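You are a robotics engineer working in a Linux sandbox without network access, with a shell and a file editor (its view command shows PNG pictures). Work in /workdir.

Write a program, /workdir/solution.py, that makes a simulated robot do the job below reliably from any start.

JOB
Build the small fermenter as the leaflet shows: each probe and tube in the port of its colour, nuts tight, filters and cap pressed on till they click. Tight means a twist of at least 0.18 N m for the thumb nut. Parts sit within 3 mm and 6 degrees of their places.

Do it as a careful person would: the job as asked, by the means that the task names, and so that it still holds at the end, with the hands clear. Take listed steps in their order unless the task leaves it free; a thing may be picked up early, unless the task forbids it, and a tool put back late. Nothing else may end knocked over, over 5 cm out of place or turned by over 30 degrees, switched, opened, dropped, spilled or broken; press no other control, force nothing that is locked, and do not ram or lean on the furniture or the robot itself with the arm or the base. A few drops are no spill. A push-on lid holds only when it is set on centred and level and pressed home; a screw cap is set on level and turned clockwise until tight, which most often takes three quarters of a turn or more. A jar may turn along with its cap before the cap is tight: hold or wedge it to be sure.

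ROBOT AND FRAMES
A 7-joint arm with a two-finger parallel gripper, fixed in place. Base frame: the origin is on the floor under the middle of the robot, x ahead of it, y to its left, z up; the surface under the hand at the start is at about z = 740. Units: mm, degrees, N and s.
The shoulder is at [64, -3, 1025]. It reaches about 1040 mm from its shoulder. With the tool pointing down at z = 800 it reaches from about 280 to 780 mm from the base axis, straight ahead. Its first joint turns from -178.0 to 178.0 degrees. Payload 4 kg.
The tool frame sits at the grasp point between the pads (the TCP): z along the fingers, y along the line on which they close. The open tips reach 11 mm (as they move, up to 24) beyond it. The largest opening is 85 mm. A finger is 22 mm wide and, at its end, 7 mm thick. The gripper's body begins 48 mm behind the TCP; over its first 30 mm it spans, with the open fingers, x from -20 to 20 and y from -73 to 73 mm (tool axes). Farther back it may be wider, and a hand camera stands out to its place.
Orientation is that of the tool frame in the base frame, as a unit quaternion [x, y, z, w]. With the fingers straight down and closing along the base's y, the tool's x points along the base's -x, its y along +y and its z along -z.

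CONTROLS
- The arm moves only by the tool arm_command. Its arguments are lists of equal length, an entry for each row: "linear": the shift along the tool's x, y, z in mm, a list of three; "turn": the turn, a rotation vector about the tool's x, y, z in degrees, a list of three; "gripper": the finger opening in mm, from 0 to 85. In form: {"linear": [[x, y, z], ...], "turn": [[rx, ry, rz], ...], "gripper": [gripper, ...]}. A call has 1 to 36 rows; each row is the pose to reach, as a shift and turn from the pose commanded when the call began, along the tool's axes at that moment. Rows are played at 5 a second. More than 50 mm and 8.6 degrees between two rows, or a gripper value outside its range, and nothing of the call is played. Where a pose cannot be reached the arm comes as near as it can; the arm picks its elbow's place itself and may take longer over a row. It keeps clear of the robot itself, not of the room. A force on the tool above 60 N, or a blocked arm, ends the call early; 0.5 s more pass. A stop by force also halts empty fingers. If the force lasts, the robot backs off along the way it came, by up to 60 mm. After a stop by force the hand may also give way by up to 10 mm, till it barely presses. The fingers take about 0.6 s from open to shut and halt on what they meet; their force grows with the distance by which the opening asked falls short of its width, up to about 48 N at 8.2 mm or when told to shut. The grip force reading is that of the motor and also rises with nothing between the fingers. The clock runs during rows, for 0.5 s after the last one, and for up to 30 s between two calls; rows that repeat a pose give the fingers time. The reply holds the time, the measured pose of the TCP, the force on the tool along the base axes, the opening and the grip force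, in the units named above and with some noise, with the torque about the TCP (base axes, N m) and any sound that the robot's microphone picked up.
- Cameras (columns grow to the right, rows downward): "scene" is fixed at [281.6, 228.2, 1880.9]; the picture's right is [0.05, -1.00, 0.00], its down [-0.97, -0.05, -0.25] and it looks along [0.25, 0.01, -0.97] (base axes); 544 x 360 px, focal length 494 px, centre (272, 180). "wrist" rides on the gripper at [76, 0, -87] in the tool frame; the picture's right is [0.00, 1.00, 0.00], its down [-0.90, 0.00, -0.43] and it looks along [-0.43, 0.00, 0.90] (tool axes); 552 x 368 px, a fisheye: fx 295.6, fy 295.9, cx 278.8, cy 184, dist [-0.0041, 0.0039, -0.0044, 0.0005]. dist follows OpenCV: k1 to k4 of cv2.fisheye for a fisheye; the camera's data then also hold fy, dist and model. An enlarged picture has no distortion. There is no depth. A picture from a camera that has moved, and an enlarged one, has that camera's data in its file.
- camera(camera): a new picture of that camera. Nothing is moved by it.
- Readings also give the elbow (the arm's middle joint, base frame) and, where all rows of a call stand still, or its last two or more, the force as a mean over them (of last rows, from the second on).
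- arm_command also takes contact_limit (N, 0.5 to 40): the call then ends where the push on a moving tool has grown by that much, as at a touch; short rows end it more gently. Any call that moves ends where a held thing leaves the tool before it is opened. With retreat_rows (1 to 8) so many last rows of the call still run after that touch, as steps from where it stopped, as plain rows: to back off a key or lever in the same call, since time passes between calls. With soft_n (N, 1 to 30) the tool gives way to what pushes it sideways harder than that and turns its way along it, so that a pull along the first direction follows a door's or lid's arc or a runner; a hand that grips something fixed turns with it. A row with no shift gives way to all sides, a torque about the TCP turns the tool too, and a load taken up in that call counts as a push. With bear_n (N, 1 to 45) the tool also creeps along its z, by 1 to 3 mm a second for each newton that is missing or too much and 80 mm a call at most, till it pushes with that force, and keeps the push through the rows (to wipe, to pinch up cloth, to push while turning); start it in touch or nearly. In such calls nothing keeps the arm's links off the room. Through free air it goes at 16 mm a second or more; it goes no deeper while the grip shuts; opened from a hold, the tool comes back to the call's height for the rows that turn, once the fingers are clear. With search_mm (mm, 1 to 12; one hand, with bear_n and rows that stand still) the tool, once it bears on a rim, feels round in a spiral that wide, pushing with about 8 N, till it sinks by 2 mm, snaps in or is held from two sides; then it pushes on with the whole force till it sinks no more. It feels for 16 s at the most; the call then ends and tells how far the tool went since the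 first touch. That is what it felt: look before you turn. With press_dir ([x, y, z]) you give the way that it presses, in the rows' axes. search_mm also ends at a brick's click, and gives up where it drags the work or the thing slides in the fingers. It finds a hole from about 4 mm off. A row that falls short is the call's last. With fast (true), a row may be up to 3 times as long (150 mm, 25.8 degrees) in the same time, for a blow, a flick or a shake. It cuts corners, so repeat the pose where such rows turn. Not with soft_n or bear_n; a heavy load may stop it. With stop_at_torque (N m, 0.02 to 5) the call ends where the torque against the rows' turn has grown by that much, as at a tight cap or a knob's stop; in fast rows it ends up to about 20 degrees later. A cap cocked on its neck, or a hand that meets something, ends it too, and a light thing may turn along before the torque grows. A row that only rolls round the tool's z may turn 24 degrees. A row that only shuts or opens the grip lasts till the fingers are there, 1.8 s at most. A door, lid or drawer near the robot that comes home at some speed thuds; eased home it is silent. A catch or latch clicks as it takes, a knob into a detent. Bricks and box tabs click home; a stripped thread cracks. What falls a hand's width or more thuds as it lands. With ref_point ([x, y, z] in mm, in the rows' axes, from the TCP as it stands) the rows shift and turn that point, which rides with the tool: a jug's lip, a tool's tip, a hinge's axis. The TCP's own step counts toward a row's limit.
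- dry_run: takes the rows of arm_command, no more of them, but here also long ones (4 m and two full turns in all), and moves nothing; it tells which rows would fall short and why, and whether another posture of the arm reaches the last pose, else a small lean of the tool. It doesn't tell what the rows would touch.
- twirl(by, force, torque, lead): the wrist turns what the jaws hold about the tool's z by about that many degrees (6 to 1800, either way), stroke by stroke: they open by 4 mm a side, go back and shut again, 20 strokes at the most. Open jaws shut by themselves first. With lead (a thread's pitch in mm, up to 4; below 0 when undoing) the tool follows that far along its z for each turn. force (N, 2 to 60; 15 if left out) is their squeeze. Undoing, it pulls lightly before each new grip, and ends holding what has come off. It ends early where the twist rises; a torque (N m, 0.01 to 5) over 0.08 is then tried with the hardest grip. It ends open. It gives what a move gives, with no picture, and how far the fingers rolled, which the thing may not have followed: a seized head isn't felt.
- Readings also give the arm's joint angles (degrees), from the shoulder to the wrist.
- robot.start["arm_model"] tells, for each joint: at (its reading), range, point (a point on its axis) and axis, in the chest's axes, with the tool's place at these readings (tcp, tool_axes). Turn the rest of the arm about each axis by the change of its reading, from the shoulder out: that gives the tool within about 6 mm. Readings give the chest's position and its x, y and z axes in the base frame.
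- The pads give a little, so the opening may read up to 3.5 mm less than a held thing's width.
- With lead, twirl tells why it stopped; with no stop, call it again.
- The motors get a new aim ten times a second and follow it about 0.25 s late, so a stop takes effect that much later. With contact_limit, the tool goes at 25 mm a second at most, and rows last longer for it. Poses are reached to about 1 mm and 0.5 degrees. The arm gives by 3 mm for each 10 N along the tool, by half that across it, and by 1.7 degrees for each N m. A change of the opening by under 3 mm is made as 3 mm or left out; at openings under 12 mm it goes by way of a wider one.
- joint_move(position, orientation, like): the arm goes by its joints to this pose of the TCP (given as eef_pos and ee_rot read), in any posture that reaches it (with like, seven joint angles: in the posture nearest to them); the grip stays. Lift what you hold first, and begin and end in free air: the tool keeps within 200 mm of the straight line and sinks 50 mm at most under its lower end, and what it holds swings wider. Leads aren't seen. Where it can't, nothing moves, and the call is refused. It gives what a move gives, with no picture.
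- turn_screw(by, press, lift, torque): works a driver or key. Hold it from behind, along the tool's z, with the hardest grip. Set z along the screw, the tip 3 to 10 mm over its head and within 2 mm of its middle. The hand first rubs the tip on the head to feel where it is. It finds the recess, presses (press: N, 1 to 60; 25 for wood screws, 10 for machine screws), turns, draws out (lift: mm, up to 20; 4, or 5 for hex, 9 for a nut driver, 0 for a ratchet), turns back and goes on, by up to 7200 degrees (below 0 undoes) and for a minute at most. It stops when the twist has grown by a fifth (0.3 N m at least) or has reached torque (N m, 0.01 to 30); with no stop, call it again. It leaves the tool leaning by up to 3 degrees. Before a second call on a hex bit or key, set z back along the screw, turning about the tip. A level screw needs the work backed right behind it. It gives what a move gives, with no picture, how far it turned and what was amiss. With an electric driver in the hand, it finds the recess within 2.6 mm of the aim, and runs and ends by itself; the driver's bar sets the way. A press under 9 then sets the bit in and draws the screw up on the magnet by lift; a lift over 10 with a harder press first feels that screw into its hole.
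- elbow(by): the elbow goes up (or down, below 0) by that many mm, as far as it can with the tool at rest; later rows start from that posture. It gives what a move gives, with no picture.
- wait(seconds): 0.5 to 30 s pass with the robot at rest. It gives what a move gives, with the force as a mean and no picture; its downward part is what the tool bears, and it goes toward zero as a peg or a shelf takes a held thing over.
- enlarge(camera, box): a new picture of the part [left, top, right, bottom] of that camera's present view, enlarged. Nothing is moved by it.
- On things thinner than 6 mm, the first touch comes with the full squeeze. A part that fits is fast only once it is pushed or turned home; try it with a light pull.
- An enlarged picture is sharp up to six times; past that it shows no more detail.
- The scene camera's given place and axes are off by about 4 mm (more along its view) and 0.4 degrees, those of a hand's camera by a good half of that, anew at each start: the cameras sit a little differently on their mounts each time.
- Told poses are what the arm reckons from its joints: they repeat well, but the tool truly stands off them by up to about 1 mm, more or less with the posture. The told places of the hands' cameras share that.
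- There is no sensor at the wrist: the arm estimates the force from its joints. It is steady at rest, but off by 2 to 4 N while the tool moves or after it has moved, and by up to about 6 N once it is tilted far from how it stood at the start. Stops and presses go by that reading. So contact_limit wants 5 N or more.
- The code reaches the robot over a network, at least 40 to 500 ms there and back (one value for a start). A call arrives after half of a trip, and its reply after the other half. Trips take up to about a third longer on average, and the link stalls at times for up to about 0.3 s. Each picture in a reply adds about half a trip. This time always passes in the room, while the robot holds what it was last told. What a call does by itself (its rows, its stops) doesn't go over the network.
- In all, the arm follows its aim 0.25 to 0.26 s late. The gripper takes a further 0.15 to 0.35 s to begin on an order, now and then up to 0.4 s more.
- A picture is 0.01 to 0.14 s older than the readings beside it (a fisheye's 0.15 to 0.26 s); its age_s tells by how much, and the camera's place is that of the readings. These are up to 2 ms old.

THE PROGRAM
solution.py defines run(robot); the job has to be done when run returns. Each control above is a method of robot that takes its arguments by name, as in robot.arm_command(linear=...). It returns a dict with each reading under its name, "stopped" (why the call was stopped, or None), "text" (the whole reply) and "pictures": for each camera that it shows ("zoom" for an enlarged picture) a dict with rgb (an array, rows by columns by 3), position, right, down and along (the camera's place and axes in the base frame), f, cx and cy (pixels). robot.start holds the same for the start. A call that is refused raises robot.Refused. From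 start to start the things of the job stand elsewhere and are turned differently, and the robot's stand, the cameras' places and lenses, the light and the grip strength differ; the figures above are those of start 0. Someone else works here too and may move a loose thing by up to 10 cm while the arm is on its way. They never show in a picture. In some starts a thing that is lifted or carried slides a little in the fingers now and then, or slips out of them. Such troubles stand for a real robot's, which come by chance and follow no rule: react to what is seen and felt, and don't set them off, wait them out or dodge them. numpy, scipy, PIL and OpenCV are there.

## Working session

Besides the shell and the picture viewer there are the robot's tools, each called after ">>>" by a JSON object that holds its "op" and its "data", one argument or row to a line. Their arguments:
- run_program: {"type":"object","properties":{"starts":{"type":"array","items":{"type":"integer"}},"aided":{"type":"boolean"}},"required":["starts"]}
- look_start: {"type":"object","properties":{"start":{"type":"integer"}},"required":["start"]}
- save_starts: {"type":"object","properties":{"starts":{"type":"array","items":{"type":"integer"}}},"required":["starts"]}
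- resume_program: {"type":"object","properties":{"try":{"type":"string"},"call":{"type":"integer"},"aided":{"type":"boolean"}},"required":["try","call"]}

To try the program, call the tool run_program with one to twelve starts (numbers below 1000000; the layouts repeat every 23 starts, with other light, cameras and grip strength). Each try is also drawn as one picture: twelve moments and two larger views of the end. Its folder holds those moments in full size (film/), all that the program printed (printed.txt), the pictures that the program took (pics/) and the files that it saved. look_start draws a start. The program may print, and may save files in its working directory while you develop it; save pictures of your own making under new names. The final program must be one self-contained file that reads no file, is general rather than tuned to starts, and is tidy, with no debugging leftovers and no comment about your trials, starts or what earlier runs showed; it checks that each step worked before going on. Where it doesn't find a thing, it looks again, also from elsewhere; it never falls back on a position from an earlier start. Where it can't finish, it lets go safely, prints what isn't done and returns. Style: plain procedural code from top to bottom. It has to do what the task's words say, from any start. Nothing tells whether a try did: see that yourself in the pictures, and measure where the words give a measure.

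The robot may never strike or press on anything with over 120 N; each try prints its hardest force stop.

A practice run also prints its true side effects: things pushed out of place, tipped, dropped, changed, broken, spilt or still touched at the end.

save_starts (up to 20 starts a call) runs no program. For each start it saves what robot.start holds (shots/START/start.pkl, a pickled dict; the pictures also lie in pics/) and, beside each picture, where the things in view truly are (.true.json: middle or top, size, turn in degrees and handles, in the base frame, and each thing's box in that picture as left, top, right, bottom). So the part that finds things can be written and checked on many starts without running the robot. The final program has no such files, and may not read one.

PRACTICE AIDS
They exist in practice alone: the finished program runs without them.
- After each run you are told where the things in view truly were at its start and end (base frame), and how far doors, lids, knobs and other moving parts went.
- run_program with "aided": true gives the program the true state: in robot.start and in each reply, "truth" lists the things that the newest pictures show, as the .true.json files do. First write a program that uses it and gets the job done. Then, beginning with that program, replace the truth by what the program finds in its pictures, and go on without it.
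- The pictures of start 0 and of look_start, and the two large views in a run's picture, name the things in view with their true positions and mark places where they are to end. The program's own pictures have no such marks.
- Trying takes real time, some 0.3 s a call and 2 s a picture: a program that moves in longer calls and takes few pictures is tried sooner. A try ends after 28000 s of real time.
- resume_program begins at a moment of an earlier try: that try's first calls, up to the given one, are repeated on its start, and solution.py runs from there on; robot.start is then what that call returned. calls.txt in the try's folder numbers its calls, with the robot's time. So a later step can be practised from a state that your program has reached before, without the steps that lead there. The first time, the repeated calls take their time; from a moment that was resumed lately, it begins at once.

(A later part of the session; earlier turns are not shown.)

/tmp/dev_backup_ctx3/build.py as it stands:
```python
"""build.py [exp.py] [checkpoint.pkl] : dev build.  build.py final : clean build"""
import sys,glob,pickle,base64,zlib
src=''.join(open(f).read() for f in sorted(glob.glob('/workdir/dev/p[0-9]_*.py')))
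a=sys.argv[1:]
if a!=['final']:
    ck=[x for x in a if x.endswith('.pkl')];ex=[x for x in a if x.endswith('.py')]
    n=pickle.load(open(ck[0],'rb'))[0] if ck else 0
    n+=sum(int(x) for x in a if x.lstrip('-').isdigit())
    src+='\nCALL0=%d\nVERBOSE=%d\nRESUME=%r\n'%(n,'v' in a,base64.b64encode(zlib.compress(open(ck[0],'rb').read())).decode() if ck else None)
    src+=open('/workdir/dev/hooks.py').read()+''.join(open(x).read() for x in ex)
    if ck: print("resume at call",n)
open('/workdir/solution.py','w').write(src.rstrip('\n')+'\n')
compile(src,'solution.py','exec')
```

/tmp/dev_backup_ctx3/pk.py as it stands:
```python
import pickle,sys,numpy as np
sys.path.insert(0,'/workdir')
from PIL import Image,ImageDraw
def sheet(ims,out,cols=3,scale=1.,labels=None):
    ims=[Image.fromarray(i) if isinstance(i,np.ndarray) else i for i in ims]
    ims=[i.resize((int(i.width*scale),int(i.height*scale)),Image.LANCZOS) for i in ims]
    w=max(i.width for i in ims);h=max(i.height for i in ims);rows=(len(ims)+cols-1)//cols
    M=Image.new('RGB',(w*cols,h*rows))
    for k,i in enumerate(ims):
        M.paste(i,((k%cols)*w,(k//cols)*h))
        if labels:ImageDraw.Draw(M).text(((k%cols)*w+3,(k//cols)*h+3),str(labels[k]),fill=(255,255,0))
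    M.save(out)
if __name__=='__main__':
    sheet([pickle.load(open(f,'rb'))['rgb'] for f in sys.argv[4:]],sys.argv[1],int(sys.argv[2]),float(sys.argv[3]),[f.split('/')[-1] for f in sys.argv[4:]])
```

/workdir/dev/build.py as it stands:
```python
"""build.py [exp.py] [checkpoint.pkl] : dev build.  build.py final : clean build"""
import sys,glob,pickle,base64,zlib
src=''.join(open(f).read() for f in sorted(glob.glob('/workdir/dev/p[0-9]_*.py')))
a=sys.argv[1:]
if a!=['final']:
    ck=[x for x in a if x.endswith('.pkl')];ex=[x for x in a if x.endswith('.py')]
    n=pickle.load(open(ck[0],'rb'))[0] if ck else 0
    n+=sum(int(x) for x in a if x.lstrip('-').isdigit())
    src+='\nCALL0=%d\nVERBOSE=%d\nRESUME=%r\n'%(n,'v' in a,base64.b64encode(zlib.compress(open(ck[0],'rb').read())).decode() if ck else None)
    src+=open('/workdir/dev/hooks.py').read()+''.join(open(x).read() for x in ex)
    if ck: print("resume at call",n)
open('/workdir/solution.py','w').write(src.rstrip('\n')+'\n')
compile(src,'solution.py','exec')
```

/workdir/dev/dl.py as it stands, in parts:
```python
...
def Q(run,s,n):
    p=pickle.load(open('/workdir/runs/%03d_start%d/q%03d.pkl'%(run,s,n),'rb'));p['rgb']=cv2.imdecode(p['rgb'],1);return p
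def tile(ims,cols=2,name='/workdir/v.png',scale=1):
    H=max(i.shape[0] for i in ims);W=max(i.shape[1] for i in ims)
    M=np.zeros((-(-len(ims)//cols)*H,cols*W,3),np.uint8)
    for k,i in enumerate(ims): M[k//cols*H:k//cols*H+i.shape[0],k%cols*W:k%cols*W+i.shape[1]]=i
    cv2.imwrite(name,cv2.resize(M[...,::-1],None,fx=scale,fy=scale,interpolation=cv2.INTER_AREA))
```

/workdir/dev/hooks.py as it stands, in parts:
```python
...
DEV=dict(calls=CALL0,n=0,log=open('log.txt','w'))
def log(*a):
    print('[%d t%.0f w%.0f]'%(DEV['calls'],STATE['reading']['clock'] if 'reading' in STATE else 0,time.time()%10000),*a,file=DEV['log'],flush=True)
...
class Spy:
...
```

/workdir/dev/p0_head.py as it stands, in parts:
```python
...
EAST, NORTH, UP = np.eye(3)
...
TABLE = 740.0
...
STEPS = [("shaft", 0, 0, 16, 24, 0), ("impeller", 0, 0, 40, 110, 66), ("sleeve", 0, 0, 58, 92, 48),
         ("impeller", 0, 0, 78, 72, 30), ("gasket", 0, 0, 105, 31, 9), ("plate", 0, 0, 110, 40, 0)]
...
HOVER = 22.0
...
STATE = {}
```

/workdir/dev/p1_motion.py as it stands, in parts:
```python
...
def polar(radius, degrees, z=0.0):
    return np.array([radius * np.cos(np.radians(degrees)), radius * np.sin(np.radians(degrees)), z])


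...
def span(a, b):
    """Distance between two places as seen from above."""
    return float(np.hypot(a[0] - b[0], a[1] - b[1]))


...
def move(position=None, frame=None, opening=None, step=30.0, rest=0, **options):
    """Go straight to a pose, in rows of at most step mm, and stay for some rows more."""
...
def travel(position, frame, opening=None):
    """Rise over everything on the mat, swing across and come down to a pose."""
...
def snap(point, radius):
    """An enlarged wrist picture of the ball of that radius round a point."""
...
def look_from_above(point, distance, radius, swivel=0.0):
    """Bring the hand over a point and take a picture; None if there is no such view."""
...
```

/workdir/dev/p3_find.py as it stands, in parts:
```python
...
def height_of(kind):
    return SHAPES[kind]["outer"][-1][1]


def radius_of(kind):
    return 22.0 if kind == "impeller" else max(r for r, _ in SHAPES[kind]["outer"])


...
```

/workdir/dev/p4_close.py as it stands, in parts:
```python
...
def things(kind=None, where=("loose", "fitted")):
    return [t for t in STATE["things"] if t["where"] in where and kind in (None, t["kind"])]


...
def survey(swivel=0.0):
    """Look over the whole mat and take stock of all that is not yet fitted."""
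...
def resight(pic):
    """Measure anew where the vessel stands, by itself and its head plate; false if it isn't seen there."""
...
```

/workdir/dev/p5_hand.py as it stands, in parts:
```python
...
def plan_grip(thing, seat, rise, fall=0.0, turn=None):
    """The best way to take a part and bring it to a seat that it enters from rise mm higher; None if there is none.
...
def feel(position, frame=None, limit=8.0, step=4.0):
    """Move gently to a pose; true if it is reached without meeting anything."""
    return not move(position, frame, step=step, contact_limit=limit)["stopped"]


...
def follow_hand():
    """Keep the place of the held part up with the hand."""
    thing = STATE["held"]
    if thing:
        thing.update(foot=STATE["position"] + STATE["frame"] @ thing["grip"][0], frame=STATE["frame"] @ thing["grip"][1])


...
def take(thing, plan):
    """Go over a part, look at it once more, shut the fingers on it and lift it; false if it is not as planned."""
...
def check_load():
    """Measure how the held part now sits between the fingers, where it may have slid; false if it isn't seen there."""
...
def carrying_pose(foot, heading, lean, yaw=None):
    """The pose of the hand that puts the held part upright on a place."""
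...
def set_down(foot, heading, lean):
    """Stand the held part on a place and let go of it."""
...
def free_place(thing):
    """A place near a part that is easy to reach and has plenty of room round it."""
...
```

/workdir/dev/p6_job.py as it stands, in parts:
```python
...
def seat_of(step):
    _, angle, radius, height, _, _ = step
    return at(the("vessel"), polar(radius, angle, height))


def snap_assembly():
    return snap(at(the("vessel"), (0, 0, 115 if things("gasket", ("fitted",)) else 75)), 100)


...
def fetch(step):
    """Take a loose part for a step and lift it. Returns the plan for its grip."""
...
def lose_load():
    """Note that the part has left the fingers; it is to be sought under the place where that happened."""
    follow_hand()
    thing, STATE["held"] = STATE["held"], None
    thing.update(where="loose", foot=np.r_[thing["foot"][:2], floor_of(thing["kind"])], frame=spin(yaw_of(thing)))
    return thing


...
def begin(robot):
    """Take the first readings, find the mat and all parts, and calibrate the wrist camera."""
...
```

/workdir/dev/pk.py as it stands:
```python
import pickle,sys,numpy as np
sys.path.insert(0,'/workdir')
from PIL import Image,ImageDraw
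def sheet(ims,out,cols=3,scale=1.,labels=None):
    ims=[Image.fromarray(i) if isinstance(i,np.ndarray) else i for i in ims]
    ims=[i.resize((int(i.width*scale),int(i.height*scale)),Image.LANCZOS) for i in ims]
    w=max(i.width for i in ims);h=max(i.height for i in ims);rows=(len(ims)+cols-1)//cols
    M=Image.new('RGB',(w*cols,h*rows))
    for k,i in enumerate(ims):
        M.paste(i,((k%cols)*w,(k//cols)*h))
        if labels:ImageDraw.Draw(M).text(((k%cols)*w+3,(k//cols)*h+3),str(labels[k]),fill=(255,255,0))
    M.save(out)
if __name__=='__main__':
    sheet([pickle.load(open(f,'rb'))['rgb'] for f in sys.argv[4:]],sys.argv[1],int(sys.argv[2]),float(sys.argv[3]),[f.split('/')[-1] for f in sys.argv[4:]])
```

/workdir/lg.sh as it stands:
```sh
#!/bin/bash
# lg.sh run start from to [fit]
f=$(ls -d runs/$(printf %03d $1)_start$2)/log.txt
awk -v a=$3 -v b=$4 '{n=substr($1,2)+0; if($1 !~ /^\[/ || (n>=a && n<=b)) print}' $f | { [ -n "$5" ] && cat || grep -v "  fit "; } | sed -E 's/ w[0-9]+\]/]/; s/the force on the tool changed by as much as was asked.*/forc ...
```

```bash
cd /workdir; ./lg.sh 26 10 330 366 ; ./lg.sh 26 10 400 416 fit; python - <<'E'
exec(open('/workdir/dev/dl.py').read())
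p=Q(26,10,415) if glob.glob('runs/026_start10/q415.pkl') else None
for n in sorted(int(f[-7:-4]) for f in glob.glob('runs/026_start10/q4*.pkl'))[:14]:
    p=Q(26,10,n);print(n,[(t['name'],t['centre']) for t in p['truth'] or [] if 'nut' in t['name'] or 'vessel' in t['name'] or 'plate' in t['name']])
tile([cv2.imread(f)[...,::-1] for f in ('runs/026_start10/f316_092.jpg','runs/026_start10/f315_091.jpg')])
E
```

```text
[330 t648] {'cl': 14.0} pos [684.8 166.1 900.8] F [-0.1, 1.0, 0.2] M [-0.03, -0.13, 0.08] op 25.6 stopped in row 6: force
[333 t652] {'cl': 14.0} pos [687.7 167.7 902.8] F [1.3, -0.2, 0.2] M [0.06, 0.2, 0.04] op 25.6 stopped in row 6: force
[336 t656] {'cl': 14.0} pos [685.4 165.5 900.5] F [0.6, 0.8, -0.8] M [-0.17, 0.06, 0.11] op 25.3 stopped in row 6: force
[339 t660] {'cl': 14.0} pos [685.5 167.9 901.9] F [-0.1, 0.4, -1.8] M [-0.14, 0.23, 0.11] op 25.3 stopped in row 6: force
[342 t664] {'cl': 14.0} pos [688.5 166.7 902.8] F [0.4, 1.6, -1.7] M [-0.22, 0.12, 0.0] op 25.3 stopped in row 6: force
[345 t670] check_load -> (True, array([-0.68, 0.21, 27.23]), array([ 3.17, -0.21, -57.21]))
[346 t670] resight -> True
[348 t673] {'cl': 14.0} pos [686.8 165.5 902.6] F [1.1, 0.6, 0.8] M [-0.12, 0.24, 0.12] op 25.3 stopped in row 7: force
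[351 t677] {'cl': 14.0} pos [690.5 166.1 902.8] F [1.8, 1.0, 1.2] M [-0.09, 0.25, 0.12] op 25.3 stopped in row 6: force
[354 t681] {'cl': 14.0} pos [685.1 165.9 901.2] F [0.3, 2.4, 0.9] M [-0.27, 0.13, 0.1] op 25.3 stopped in row 6: force
[357 t686] {'cl': 14.0} pos [689.5 168. 902.7] F [-0.3, 0.3, -0.7] M [0.02, -0.16, 0.15] op 25.3 stopped in row 6: force
[360 t690] {'cl': 14.0} pos [686.1 164.6 901.6] F [-0.2, -0.7, -0.6] M [0.12, 0.15, 0.1] op 25.3 stopped in row 6: force
[363 t694] {'cl': 14.0} pos [686.9 168.8 902.6] F [2.4, 0.8, -0.6] M [0.05, 0.34, 0.23] op 25.3 stopped in row 6: force
[366 t698] {'cl': 14.0} pos [689.4 164.1 902.6] F [2.0, 1.5, -0.4] M [-0.08, 0.25, 0.09] op 25.3 stopped in row 6: force
[400 t758] fit f400_106 [686.55 166.26 898.44] d [0.16 0.3 0.56] tilt [0.3 0.22] yaw 10.1 s 0.67
[400 t758] fit f400_107 [686.6 166.32 898.54] d [0.05 0.06 0.1 ] tilt [0.28 0.21] yaw 10.1 s 0.67
[400 t758] check_load -> (True, array([-0.1 , 0.2 , 25.38]), array([ -0.57, -0.14, -57.3 ]))
[401 t758] fit f401_108 [681.52 94.15 740. ] d [-0.05 0.55 0. ] tilt [0. 0.] yaw -93.6 s 0.50
[401 t758] resight -> True
[403 t761] {'cl': 14.0} pos [686. 166.4 899.7] F [1.5, -0.4, 0.6] M [0.06, 0.3, 0.11] op 25.3 stopped in row 7: force
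[406 t765] {'cl': 14.0} pos [686.6 166.2 900.3] F [1.6, -0.2, -0.5] M [0.19, 0.38, 0.12] op 25.3 stopped in row 6: force
[409 t770] {'cl': 14.0} pos [684.8 165.4 892.5] F [1.9, -0.9, 5.6] M [0.06, 0.42, 0.02] op 25.3 
[409 t772] insert -> True
[412 t775] fit f412_109 [682.01 94.15 740. ] d [0.49 0. 0. ] tilt [0. 0.] yaw -93.1 s 0.59
[412 t775] resight -> True
[413 t775] fit f413_110 [685.01 165.34 867. ] d [-0.87 -0.7 0. ] tilt [0. 0.] yaw 10.4 s 0.66
[413 t775] in_place nut -> True
[413 t775] confirm nut -> True
[413 t775] plan_strokes nut -> (0, 154.858195199969, 265)
400 [('fermenter vessel', [680.0, 94.0, 808.0]), ('head plate', [681.0, 94.0, 866.0]), ('thumb nut', [605.0, 483.0, 747.0]), ('thumb nut', [687.0, 167.0, 906.0])]
401 [('fermenter vessel', [680.0, 94.0, 808.0]), ('head plate', [681.0, 94.0, 866.0]), ('thumb nut', [605.0, 483.0, 747.0]), ('thumb nut', [687.0, 167.0, 906.0])]
412 [('fermenter vessel', [680.0, 94.0, 808.0]), ('head plate', [681.0, 94.0, 866.0]), ('thumb nut', [605.0, 483.0, 747.0]), ('thumb nut', [685.0, 166.0, 875.0])]
413 [('fermenter vessel', [680.0, 94.0, 808.0]), ('head plate', [681.0, 94.0, 866.0]), ('thumb nut', [605.0, 483.0, 747.0]), ('thumb nut', [685.0, 166.0, 875.0])]
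418 [('fermenter vessel', [680.0, 94.0, 808.0]), ('head plate', [681.0, 94.0, 866.0]), ('thumb nut', [605.0, 483.0, 747.0]), ('thumb nut', [685.0, 166.0, 875.0])]
482 [('fermenter vessel', [681.0, 94.0, 808.0]), ('head plate', [682.0, 94.0, 866.0]), ('thumb nut', [605.0, 483.0, 747.0]), ('thumb nut', [685.0, 166.0, 867.0])]
483 [('fermenter vessel', [681.0, 94.0, 808.0]), ('head plate', [682.0, 94.0, 866.0]), ('thumb nut', [605.0, 483.0, 747.0]), ('thumb nut', [685.0, 166.0, 867.0])]
488 [('fermenter vessel', [681.0, 94.0, 808.0]), ('head plate', [682.0, 94.0, 866.0]), ('thumb nut', [605.0, 483.0, 747.0]), ('thumb nut', [685.0, 166.0, 867.0])]
497 [('fermenter vessel', [681.0, 94.0, 808.0]), ('head plate', [682.0, 94.0, 866.0]), ('thumb nut', [624.0, 51.0, 905.0]), ('thumb nut', [685.0, 166.0, 867.0])]
498 [('fermenter vessel', [681.0, 94.0, 808.0]), ('head plate', [682.0, 94.0, 866.0]), ('thumb nut', [624.0, 51.0, 905.0]), ('thumb nut', [685.0, 166.0, 867.0])]
```

View /workdir/v.png

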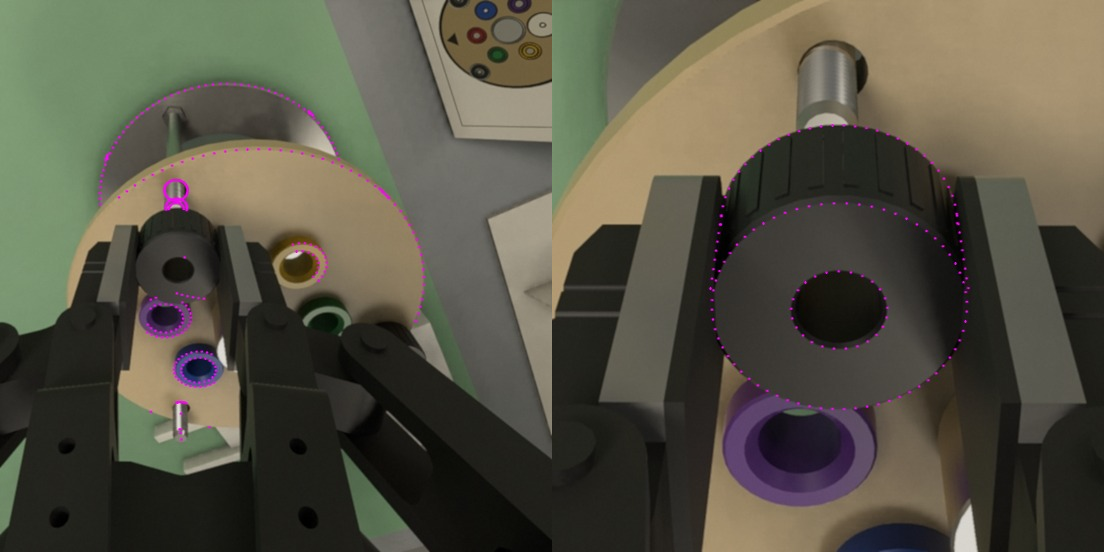

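```bash
cd /workdir
cat > dev/xa.py <<'E'

def xsearch(step,plan,aside,n=12.0,w=4.0):
    thing=STATE['held'];mouth=step[4]
    pose=lambda h:carrying_pose(seat_of(step)+aside+h*UP,plan['give'],plan['lean'])
    move(*pose(mouth+HOVER),step=8.0,rest=1);check_load()
    move(*pose(mouth+5),step=8.0,rest=1)
    feel(*pose(-1.2),limit=9.0,step=3.0);follow_hand()
    log('X lean',plan['lean'],'aside',aside,'after feel',thing['foot']-seat_of(step))
    t=STATE['reading']['clock']
    r=move(rest=3,bear_n=n,search_mm=w,press_dir=(-STATE['aim_frame'][2]).tolist());follow_hand()
    log('X after search',thing['foot']-seat_of(step),'aim-pos',STATE['aim']-STATE['position'],'t %.1f'%(r['clock']-t),'stopped',r['stopped'])
    p=STATE['position'].copy()
    move(STATE['aim']+30*UP,step=4.0,rest=2)
    log('X lifted 30',STATE['position']-p,'aim-pos',STATE['aim']-STATE['position'])
    STATE['aim'],STATE['aim_frame']=STATE['position'].copy(),STATE['frame'].copy()

def run(robot):
    robot=Spy(robot)
    try:
        begin(robot)
        rng=np.random.default_rng(int(robot.start['pictures']['wrist']['rgb'].sum())%10000)
        global LEANS
        keep=LEANS
        for step,leans in ((STEPS[6],keep),(STEPS[7],(25,30,35))):
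            try:
                LEANS=leans
                plan=fetch(step);LEANS=keep
                travel(*carrying_pose(seat_of(step)+(step[4]+HOVER)*UP,plan['give'],plan['lean']))
                check_load();resight(snap_assembly())
                for r in (1.3,2.2,3.5): xsearch(step,plan,polar(r,rng.uniform(0,360)))
                set_down(*STATE['held']['home'])
            except (LookupError,RuntimeError) as e:
                log('X trouble',e);LEANS=keep
                if STATE['held']: lose_load()
        kinds=['motor','white filter','blue filter','cap','sleeve','nut','impeller','shaft','condenser',rng.choice(['purple probe','yellow probe','red probe']),rng.choice(['harvest tube','sparger'])]
        for kind in kinds:
            try:
                thing=things(kind)[0]
                near,far,right,left=STATE['mat']
                place=free_place(dict(foot=np.array([rng.uniform(near,far),rng.uniform(right,left),TABLE])))
                plan=plan_grip(thing,place+100*UP,HOVER)
                if not plan or not take(thing,plan): log('X not taken',kind);continue
                travel(*carrying_pose(place+rng.uniform(150,260)*UP+polar(25,200),plan['give']+rng.uniform(-20,20),plan['lean']+rng.uniform(0,12)))
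                follow_hand();STATE['held']=None;thing.update(where='lost')
                STATE['opening']=85.0
                move(STATE['aim']+polar(90,20),step=12.0)
                pic=look_from_above(place,350,175)
                tr=[t for t in DEV['truth']];log('X dropped',kind,place,'call',DEV['calls'],[(t['name'],t['centre'],t.get('yaw'),t.get('tilt')) for t in tr if span(t['centre'],place)<130])
                c=[t for t in tr if span(t['centre'],place)<130 and not any(span(t['centre'],o['foot'])<6 for o in things()) and not any(span(t['centre'],f)<6 for f in STATE['fixtures'])]
                for t in c[:1]:
                    c=np.array(t['centre'],float)
                    snap(c,max(radius_of(kind),.5*height_of(kind))+20)
                    look_from_above(c,190,max(radius_of(kind),.5*height_of(kind))+20,rng.uniform(-40,40));log('X close',kind,DEV['calls'])
                    STATE['fixtures'].append((c[0],c[1],0,max(radius_of(kind),.5*height_of(kind)),TABLE+2*radius_of(kind)))
            except (LookupError,RuntimeError) as e:
                log('X trouble',e)
                if STATE['held']: lose_load()
        survey()
    except BaseException:
        import traceback;log(traceback.format_exc());raise
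E
python dev/build.py dev/xa.py
```

```text
(no output)
```

>>> {"op": "run_program", "data": {
  "starts": [0,1,2,3,4,5,7,10],
  "aided": true
}}

```text
start 0: the program ran to its end; ended at 714 s after 379 calls; force stops 0; side effects: none; picture: runs/027_start0/film.png
truly, at the start (base frame, mm): fermenter vessel middle [603.0, 162.0, 808.0], turned -96.0 degrees; stirrer shaft middle [669.0, -58.0, 812.0], turned -92.0 degrees; impeller middle [421.0, 414.0, 749.0], turned 115.0 degrees; impeller middle [579.0, -166.0, 749.0], turned -56.0 degrees; spacer sleeve middle [412.0, 135.0, 750.0], turned -161.0 degrees; gasket ring middle [557.0, -37.0, 754.0], turned -96.0 degrees; head plate middle [619.0, 414.0, 756.0], turned 38.0 degrees; air sparger middle [720.0, 12.0, 811.0], turned -92.0 degrees; harvest tube middle [670.0, -10.0, 803.0], turned -92.0 degrees; acidity probe middle [717.0, -35.0, 801.0], turned -92.0 degrees; oxygen probe middle [716.0, -83.0, 801.0], turned -92.0 degrees; temperature probe middle [715.0, -131.0, 801.0], turned -92.0 degrees; exhaust condenser middle [667.0, -106.0, 793.0], turned -92.0 degrees; stirrer motor middle [632.0, 705.0, 776.0], turned 111.0 degrees; thumb nut middle [398.0, 190.0, 747.0], turned 23.0 degrees; thumb nut middle [480.0, 622.0, 747.0], turned 14.0 degrees
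truly, at the end (base frame, mm): fermenter vessel middle [604.0, 160.0, 808.0], turned -97.0 degrees; stirrer shaft middle [356.0, 447.0, 744.0], turned 124.0 degrees; impeller middle [434.0, 407.0, 749.0], turned 113.0 degrees; impeller middle [337.0, 527.0, 749.0], turned -4.0 degrees; spacer sleeve middle [384.0, 486.0, 749.0], turned -118.0 degrees; gasket ring middle [557.0, -37.0, 754.0], turned -96.0 degrees; head plate middle [619.0, 414.0, 756.0], turned 38.0 degrees; air sparger middle [445.0, 162.0, 747.0], turned 106.0 degrees; harvest tube middle [670.0, -10.0, 803.0], turned -92.0 degrees; acidity probe middle [435.0, -275.0, 748.0], turned -29.0 degrees; oxygen probe middle [716.0, -83.0, 801.0], turned -92.0 degrees; temperature probe middle [715.0, -131.0, 801.0], turned -92.0 degrees; exhaust condenser middle [244.0, 309.0, 788.0], turned 0.0 degrees; stirrer motor middle [440.0, 271.0, 759.0], turned 122.0 degrees; thumb nut middle [558.0, 517.0, 753.0], turned -159.0 degrees; thumb nut middle [480.0, 622.0, 747.0], turned 14.0 degrees

start 1: the program ran to its end; ended at 613 s after 309 calls; force stops 6, the hardest at 142 N; side effects: none; picture: runs/027_start1/film.png
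truly, at the start (base frame, mm): fermenter vessel middle [593.0, 179.0, 808.0], turned 99.0 degrees; stirrer shaft middle [690.0, -128.0, 812.0], turned -95.0 degrees; impeller middle [432.0, 305.0, 749.0], turned -60.0 degrees; impeller middle [423.0, 150.0, 749.0], turned 142.0 degrees; spacer sleeve middle [459.0, 36.0, 750.0], turned 81.0 degrees; gasket ring middle [483.0, -87.0, 754.0], turned -91.0 degrees; head plate middle [652.0, 420.0, 756.0], turned -85.0 degrees; air sparger middle [745.0, -61.0, 811.0], turned -95.0 degrees; harvest tube middle [694.0, -80.0, 803.0], turned -95.0 degrees; acidity probe middle [740.0, -108.0, 801.0], turned -95.0 degrees; oxygen probe middle [736.0, -156.0, 801.0], turned -95.0 degrees; temperature probe middle [732.0, -204.0, 801.0], turned -95.0 degrees; exhaust condenser middle [686.0, -176.0, 793.0], turned -95.0 degrees; stirrer motor middle [735.0, 239.0, 776.0], turned -3.0 degrees; thumb nut middle [326.0, 176.0, 747.0], turned 179.0 degrees; thumb nut middle [361.0, 351.0, 747.0], turned 109.0 degrees
truly, at the end (base frame, mm):

start 2: the program ran to its end; ended at 648 s after 333 calls; force stops 0; side effects: ferm inlet on the floor; ferm oxygen is still touched; ferm shaft was dropped, not set down; ferm cooler was dropped, not set down; ferm motor was dropped, not set down; ferm oxygen was dropped, not set down; picture: runs/027_start2/film.png
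truly, at the start (base frame, mm): fermenter vessel middle [674.0, 175.0, 808.0], turned -97.0 degrees; stirrer shaft middle [727.0, -78.0, 812.0], turned -94.0 degrees; impeller middle [513.0, 336.0, 749.0], turned -174.0 degrees; impeller middle [420.0, 314.0, 749.0], turned 88.0 degrees; spacer sleeve middle [483.0, -106.0, 750.0], turned -16.0 degrees; gasket ring middle [590.0, -22.0, 754.0], turned -97.0 degrees; head plate middle [678.0, 495.0, 756.0], turned -177.0 degrees; air sparger middle [781.0, -10.0, 811.0], turned -94.0 degrees; harvest tube middle [730.0, -30.0, 803.0], turned -94.0 degrees; acidity probe middle [777.0, -57.0, 801.0], turned -94.0 degrees; oxygen probe middle [774.0, -105.0, 801.0], turned -94.0 degrees; temperature probe middle [770.0, -153.0, 801.0], turned -94.0 degrees; exhaust condenser middle [724.0, -126.0, 793.0], turned -94.0 degrees; stirrer motor middle [328.0, 399.0, 776.0], turned 123.0 degrees; thumb nut middle [453.0, 382.0, 747.0], turned 1.0 degrees; thumb nut middle [477.0, 196.0, 747.0], turned -149.0 degrees
truly, at the end (base frame, mm): fermenter vessel middle [673.0, 174.0, 808.0], turned -97.0 degrees; stirrer shaft middle [479.0, 465.0, 744.0], turned -96.0 degrees; impeller middle [513.0, 336.0, 749.0], turned -174.0 degrees; impeller middle [551.0, -93.0, 754.0], turned -30.0 degrees; spacer sleeve middle [493.0, -103.0, 750.0], turned -26.0 degrees; gasket ring middle [590.0, -22.0, 754.0], turned -98.0 degrees; head plate middle [678.0, 495.0, 756.0], turned -177.0 degrees; air sparger middle [350.0, 538.0, 747.0], turned 126.0 degrees; harvest tube middle [730.0, -30.0, 803.0], turned -94.0 degrees; acidity probe middle [777.0, -57.0, 801.0], turned -94.0 degrees; temperature probe middle [770.0, -153.0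, 801.0], turned -94.0 degrees; exhaust condenser middle [540.0, 228.0, 752.0], turned 115.0 degrees; stirrer motor middle [478.0, 40.0, 759.0], turned 27.0 degrees; thumb nut middle [453.0, 382.0, 747.0], turned 1.0 degrees; thumb nut middle [432.0, -255.0, 747.0], turned 60.0 degrees; thumb nut middle [640.0, 365.0, 747.0], turned 37.0 degrees

start 3: the program ran to its end; ended at 618 s after 331 calls; force stops 9, the hardest at 189 N; side effects: none; picture: runs/027_start3/film.png
truly, at the start (base frame, mm): fermenter vessel middle [631.0, 146.0, 808.0], turned 87.0 degrees; stirrer shaft middle [674.0, -138.0, 812.0], turned -76.0 degrees; impeller middle [484.0, 482.0, 749.0], turned 107.0 degrees; impeller middle [435.0, 212.0, 749.0], turned -8.0 degrees; spacer sleeve middle [530.0, -186.0, 750.0], turned 11.0 degrees; gasket ring middle [469.0, -76.0, 754.0], turned -100.0 degrees; head plate middle [643.0, 391.0, 756.0], turned -72.0 degrees; air sparger middle [705.0, -57.0, 811.0], turned -76.0 degrees; harvest tube middle [663.0, -91.0, 803.0], turned -76.0 degrees; acidity probe middle [715.0, -103.0, 801.0], turned -76.0 degrees; oxygen probe middle [727.0, -149.0, 801.0], turned -76.0 degrees; temperature probe middle [739.0, -196.0, 801.0], turned -76.0 degrees; exhaust condenser middle [686.0, -184.0, 793.0], turned -76.0 degrees; stirrer motor middle [360.0, 490.0, 776.0], turned -38.0 degrees; thumb nut middle [464.0, 574.0, 747.0], turned -121.0 degrees; thumb nut middle [403.0, 133.0, 747.0], turned -105.0 degrees
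truly, at the end (base frame, mm): fermenter vessel middle [430.0, 127.0, 808.0], turned 100.0 degrees; stirrer shaft middle [457.0, 394.0, 744.0], turned 10.0 degrees; impeller middle [484.0, 482.0, 749.0], turned 107.0 degrees; impeller middle [507.0, 397.0, 749.0], turned 161.0 degrees; spacer sleeve middle [590.0, -263.0, 750.0], turned 33.0 degrees; gasket ring middle [469.0, -76.0, 754.0], turned -100.0 degrees; head plate middle [643.0, 391.0, 756.0], turned -72.0 degrees; air sparger middle [705.0, -57.0, 811.0], turned -76.0 degrees; harvest tube middle [416.0, -208.0, 747.0], turned -72.0 degrees; acidity probe middle [355.0, 437.0, 748.0], turned 112.0 degrees; oxygen probe middle [727.0, -149.0, 801.0], turned -76.0 degrees; temperature probe middle [739.0, -196.0, 801.0], turned -76.0 degrees; exhaust condenser middle [550.0, -214.0, 752.0], turned -72.0 degrees; stirrer motor middle [278.0, 261.0, 759.0], turned 28.0 degrees; thumb nut middle [464.0, 574.0, 747.0], turned -121.0 degrees; thumb nut middle [412.0, 151.0, 763.0], turned -138.0 degrees

start 4: the program ran to its end; ended at 823 s after 374 calls; force stops 0; side effects: ferm shaft was dropped, not set down; ferm heat was dropped, not set down; ferm motor was dropped, not set down; ferm cooler was dropped, not set down; picture: runs/027_start4/film.png
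truly, at the start (base frame, mm): fermenter vessel middle [641.0, 80.0, 808.0], turned -92.0 degrees; stirrer shaft middle [679.0, -172.0, 812.0], turned -89.0 degrees; impeller middle [362.0, 248.0, 749.0], turned 140.0 degrees; impeller middle [383.0, -132.0, 749.0], turned -105.0 degrees; spacer sleeve middle [510.0, 84.0, 750.0], turned 126.0 degrees; gasket ring middle [496.0, -105.0, 754.0], turned -88.0 degrees; head plate middle [612.0, 322.0, 756.0], turned 2.0 degrees; air sparger middle [727.0, -100.0, 811.0], turned -89.0 degrees; harvest tube middle [678.0, -124.0, 803.0], turned -89.0 degrees; acidity probe middle [727.0, -147.0, 801.0], turned -89.0 degrees; oxygen probe middle [728.0, -195.0, 801.0], turned -89.0 degrees; temperature probe middle [729.0, -243.0, 801.0], turned -89.0 degrees; exhaust condenser middle [680.0, -220.0, 793.0], turned -89.0 degrees; stirrer motor middle [542.0, 497.0, 776.0], turned 131.0 degrees; thumb nut middle [309.0, 394.0, 747.0], turned -148.0 degrees; thumb nut middle [641.0, 494.0, 747.0], turned -45.0 degrees
truly, at the end (base frame, mm): fermenter vessel middle [641.0, 80.0, 808.0], turned -92.0 degrees; stirrer shaft middle [536.0, 483.0, 744.0], turned -65.0 degrees; impeller middle [361.0, 249.0, 749.0], turned 138.0 degrees; impeller middle [287.0, -311.0, 749.0], turned -126.0 degrees; spacer sleeve middle [385.0, -245.0, 750.0], turned 21.0 degrees; gasket ring middle [545.0, -88.0, 750.0], turned -114.0 degrees; head plate middle [612.0, 322.0, 756.0], turned 2.0 degrees; air sparger middle [727.0, -100.0, 811.0], turned -89.0 degrees; harvest tube middle [398.0, 273.0, 747.0], turned -6.0 degrees; acidity probe middle [727.0, -147.0, 801.0], turned -89.0 degrees; oxygen probe middle [728.0, -195.0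, 801.0], turned -89.0 degrees; temperature probe middle [495.0, 83.0, 748.0], turned 117.0 degrees; exhaust condenser middle [510.0, -308.0, 752.0], turned -77.0 degrees; stirrer motor middle [682.0, -436.0, 759.0], turned 108.0 degrees; thumb nut middle [309.0, 395.0, 747.0], turned -146.0 degrees; thumb nut middle [641.0, 494.0, 747.0], turned -45.0 degrees

start 5: the program ran to its end; ended at 751 s after 370 calls; force stops 0; side effects: ferm shaft was dropped, not set down; ferm motor was dropped, not set down; ferm oxygen was dropped, not set down; ferm cooler was dropped, not set down; picture: runs/027_start5/film.png
truly, at the start (base frame, mm): fermenter vessel middle [646.0, 224.0, 808.0], turned -79.0 degrees; stirrer shaft middle [691.0, -42.0, 812.0], turned -99.0 degrees; impeller middle [443.0, 158.0, 749.0], turned 52.0 degrees; impeller middle [366.0, 212.0, 749.0], turned 7.0 degrees; spacer sleeve middle [427.0, 319.0, 750.0], turned 97.0 degrees; gasket ring middle [545.0, -67.0, 754.0], turned -57.0 degrees; head plate middle [650.0, 433.0, 756.0], turned -84.0 degrees; air sparger middle [751.0, 20.0, 811.0], turned -99.0 degrees; harvest tube middle [698.0, 5.0, 803.0], turned -99.0 degrees; acidity probe middle [742.0, -26.0, 801.0], turned -99.0 degrees; oxygen probe middle [735.0, -74.0, 801.0], turned -99.0 degrees; temperature probe middle [727.0, -121.0, 801.0], turned -99.0 degrees; exhaust condenser middle [683.0, -90.0, 793.0], turned -99.0 degrees; stirrer motor middle [506.0, 483.0, 776.0], turned 59.0 degrees; thumb nut middle [563.0, 89.0, 747.0], turned -26.0 degrees; thumb nut middle [648.0, 688.0, 747.0], turned 101.0 degrees
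truly, at the end (base frame, mm): fermenter vessel middle [623.0, 195.0, 808.0], turned -86.0 degrees; stirrer shaft middle [457.0, 561.0, 744.0], turned -18.0 degrees; impeller middle [443.0, 158.0, 749.0], turned 52.0 degrees; impeller middle [588.0, 65.0, 760.0], turned 6.0 degrees; spacer sleeve middle [212.0, -14.0, 749.0], turned -150.0 degrees; gasket ring middle [545.0, -67.0, 754.0], turned -57.0 degrees; head plate middle [650.0, 433.0, 756.0], turned -84.0 degrees; air sparger middle [751.0, 20.0, 811.0], turned -99.0 degrees; harvest tube middle [454.0, 47.0, 747.0], turned -94.0 degrees; acidity probe middle [742.0, -26.0, 801.0], turned -99.0 degrees; oxygen probe middle [430.0, -111.0, 748.0], turned 158.0 degrees; temperature probe middle [727.0, -121.0, 801.0], turned -99.0 degrees; exhaust condenser middle [491.0, 427.0, 752.0], turned 170.0 degrees; stirrer motor middle [556.0, -262.0, 759.0], turned -50.0 degrees; thumb nut middle [564.0, 89.0, 747.0], turned -34.0 degrees; thumb nut middle [648.0, 688.0, 747.0], turned 101.0 degrees

start 7: the program ran to its end; ended at 736 s after 336 calls; force stops 4, the hardest at 133 N; side effects: none; picture: runs/027_start7/film.png
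truly, at the start (base frame, mm): fermenter vessel middle [604.0, 235.0, 808.0], turned -81.0 degrees; stirrer shaft middle [673.0, 21.0, 812.0], turned -92.0 degrees; impeller middle [388.0, 227.0, 749.0], turned -90.0 degrees; impeller middle [443.0, -25.0, 749.0], turned 142.0 degrees; spacer sleeve middle [423.0, 403.0, 750.0], turned 116.0 degrees; gasket ring middle [554.0, 14.0, 754.0], turned -90.0 degrees; head plate middle [648.0, 475.0, 756.0], turned -80.0 degrees; air sparger middle [725.0, 90.0, 811.0], turned -92.0 degrees; harvest tube middle [675.0, 69.0, 803.0], turned -92.0 degrees; acidity probe middle [722.0, 43.0, 801.0], turned -92.0 degrees; oxygen probe middle [720.0, -5.0, 801.0], turned -92.0 degrees; temperature probe middle [718.0, -53.0, 801.0], turned -92.0 degrees; exhaust condenser middle [671.0, -27.0, 793.0], turned -92.0 degrees; stirrer motor middle [490.0, 741.0, 776.0], turned -73.0 degrees; thumb nut middle [627.0, 629.0, 747.0], turned 94.0 degrees; thumb nut middle [424.0, 335.0, 747.0], turned -116.0 degrees
truly, at the end (base frame, mm): fermenter vessel middle [504.0, 662.0, 808.0], turned -22.0 degrees; stirrer shaft middle [511.0, 358.0, 744.0], turned -91.0 degrees; impeller middle [389.0, 226.0, 749.0], turned -90.0 degrees; impeller middle [443.0, -25.0, 749.0], turned 142.0 degrees; spacer sleeve middle [432.0, 516.0, 749.0], turned -32.0 degrees; gasket ring middle [554.0, 14.0, 754.0], turned -90.0 degrees; head plate middle [648.0, 475.0, 756.0], turned -80.0 degrees; air sparger middle [364.0, 379.0, 747.0], turned 68.0 degrees; harvest tube middle [675.0, 69.0, 803.0], turned -92.0 degrees; acidity probe middle [722.0, 43.0, 801.0], turned -92.0 degrees; oxygen probe middle [720.0, -5.0, 801.0], turned -92.0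 degrees; temperature probe middle [447.0, -162.0, 796.0], turned -50.0 degrees; exhaust condenser middle [377.0, 534.0, 752.0], turned -78.0 degrees; stirrer motor middle [257.0, 951.0, 759.0], turned 160.0 degrees; thumb nut middle [627.0, 629.0, 747.0], turned 94.0 degrees; thumb nut middle [531.0, 729.0, 874.0], turned 91.0 degrees

start 10: the program ran to its end; ended at 725 s after 364 calls; force stops 0; side effects: none; picture: runs/027_start10/film.png
truly, at the start (base frame, mm): fermenter vessel middle [680.0, 94.0, 808.0], turned -3.0 degrees; stirrer shaft middle [707.0, -150.0, 812.0], turned -90.0 degrees; impeller middle [462.0, 439.0, 749.0], turned 95.0 degrees; impeller middle [494.0, 173.0, 749.0], turned -57.0 degrees; spacer sleeve middle [442.0, -42.0, 750.0], turned -61.0 degrees; gasket ring middle [577.0, -135.0, 754.0], turned -91.0 degrees; head plate middle [688.0, 331.0, 756.0], turned -116.0 degrees; air sparger middle [757.0, -79.0, 811.0], turned -90.0 degrees; harvest tube middle [707.0, -102.0, 803.0], turned -90.0 degrees; acidity probe middle [755.0, -126.0, 801.0], turned -90.0 degrees; oxygen probe middle [755.0, -174.0, 801.0], turned -90.0 degrees; temperature probe middle [755.0, -222.0, 801.0], turned -90.0 degrees; exhaust condenser middle [707.0, -198.0, 793.0], turned -90.0 degrees; stirrer motor middle [467.0, 302.0, 776.0], turned 44.0 degrees; thumb nut middle [605.0, 483.0, 747.0], turned -88.0 degrees; thumb nut middle [401.0, 439.0, 747.0], turned -90.0 degrees
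truly, at the end (base frame, mm):
```

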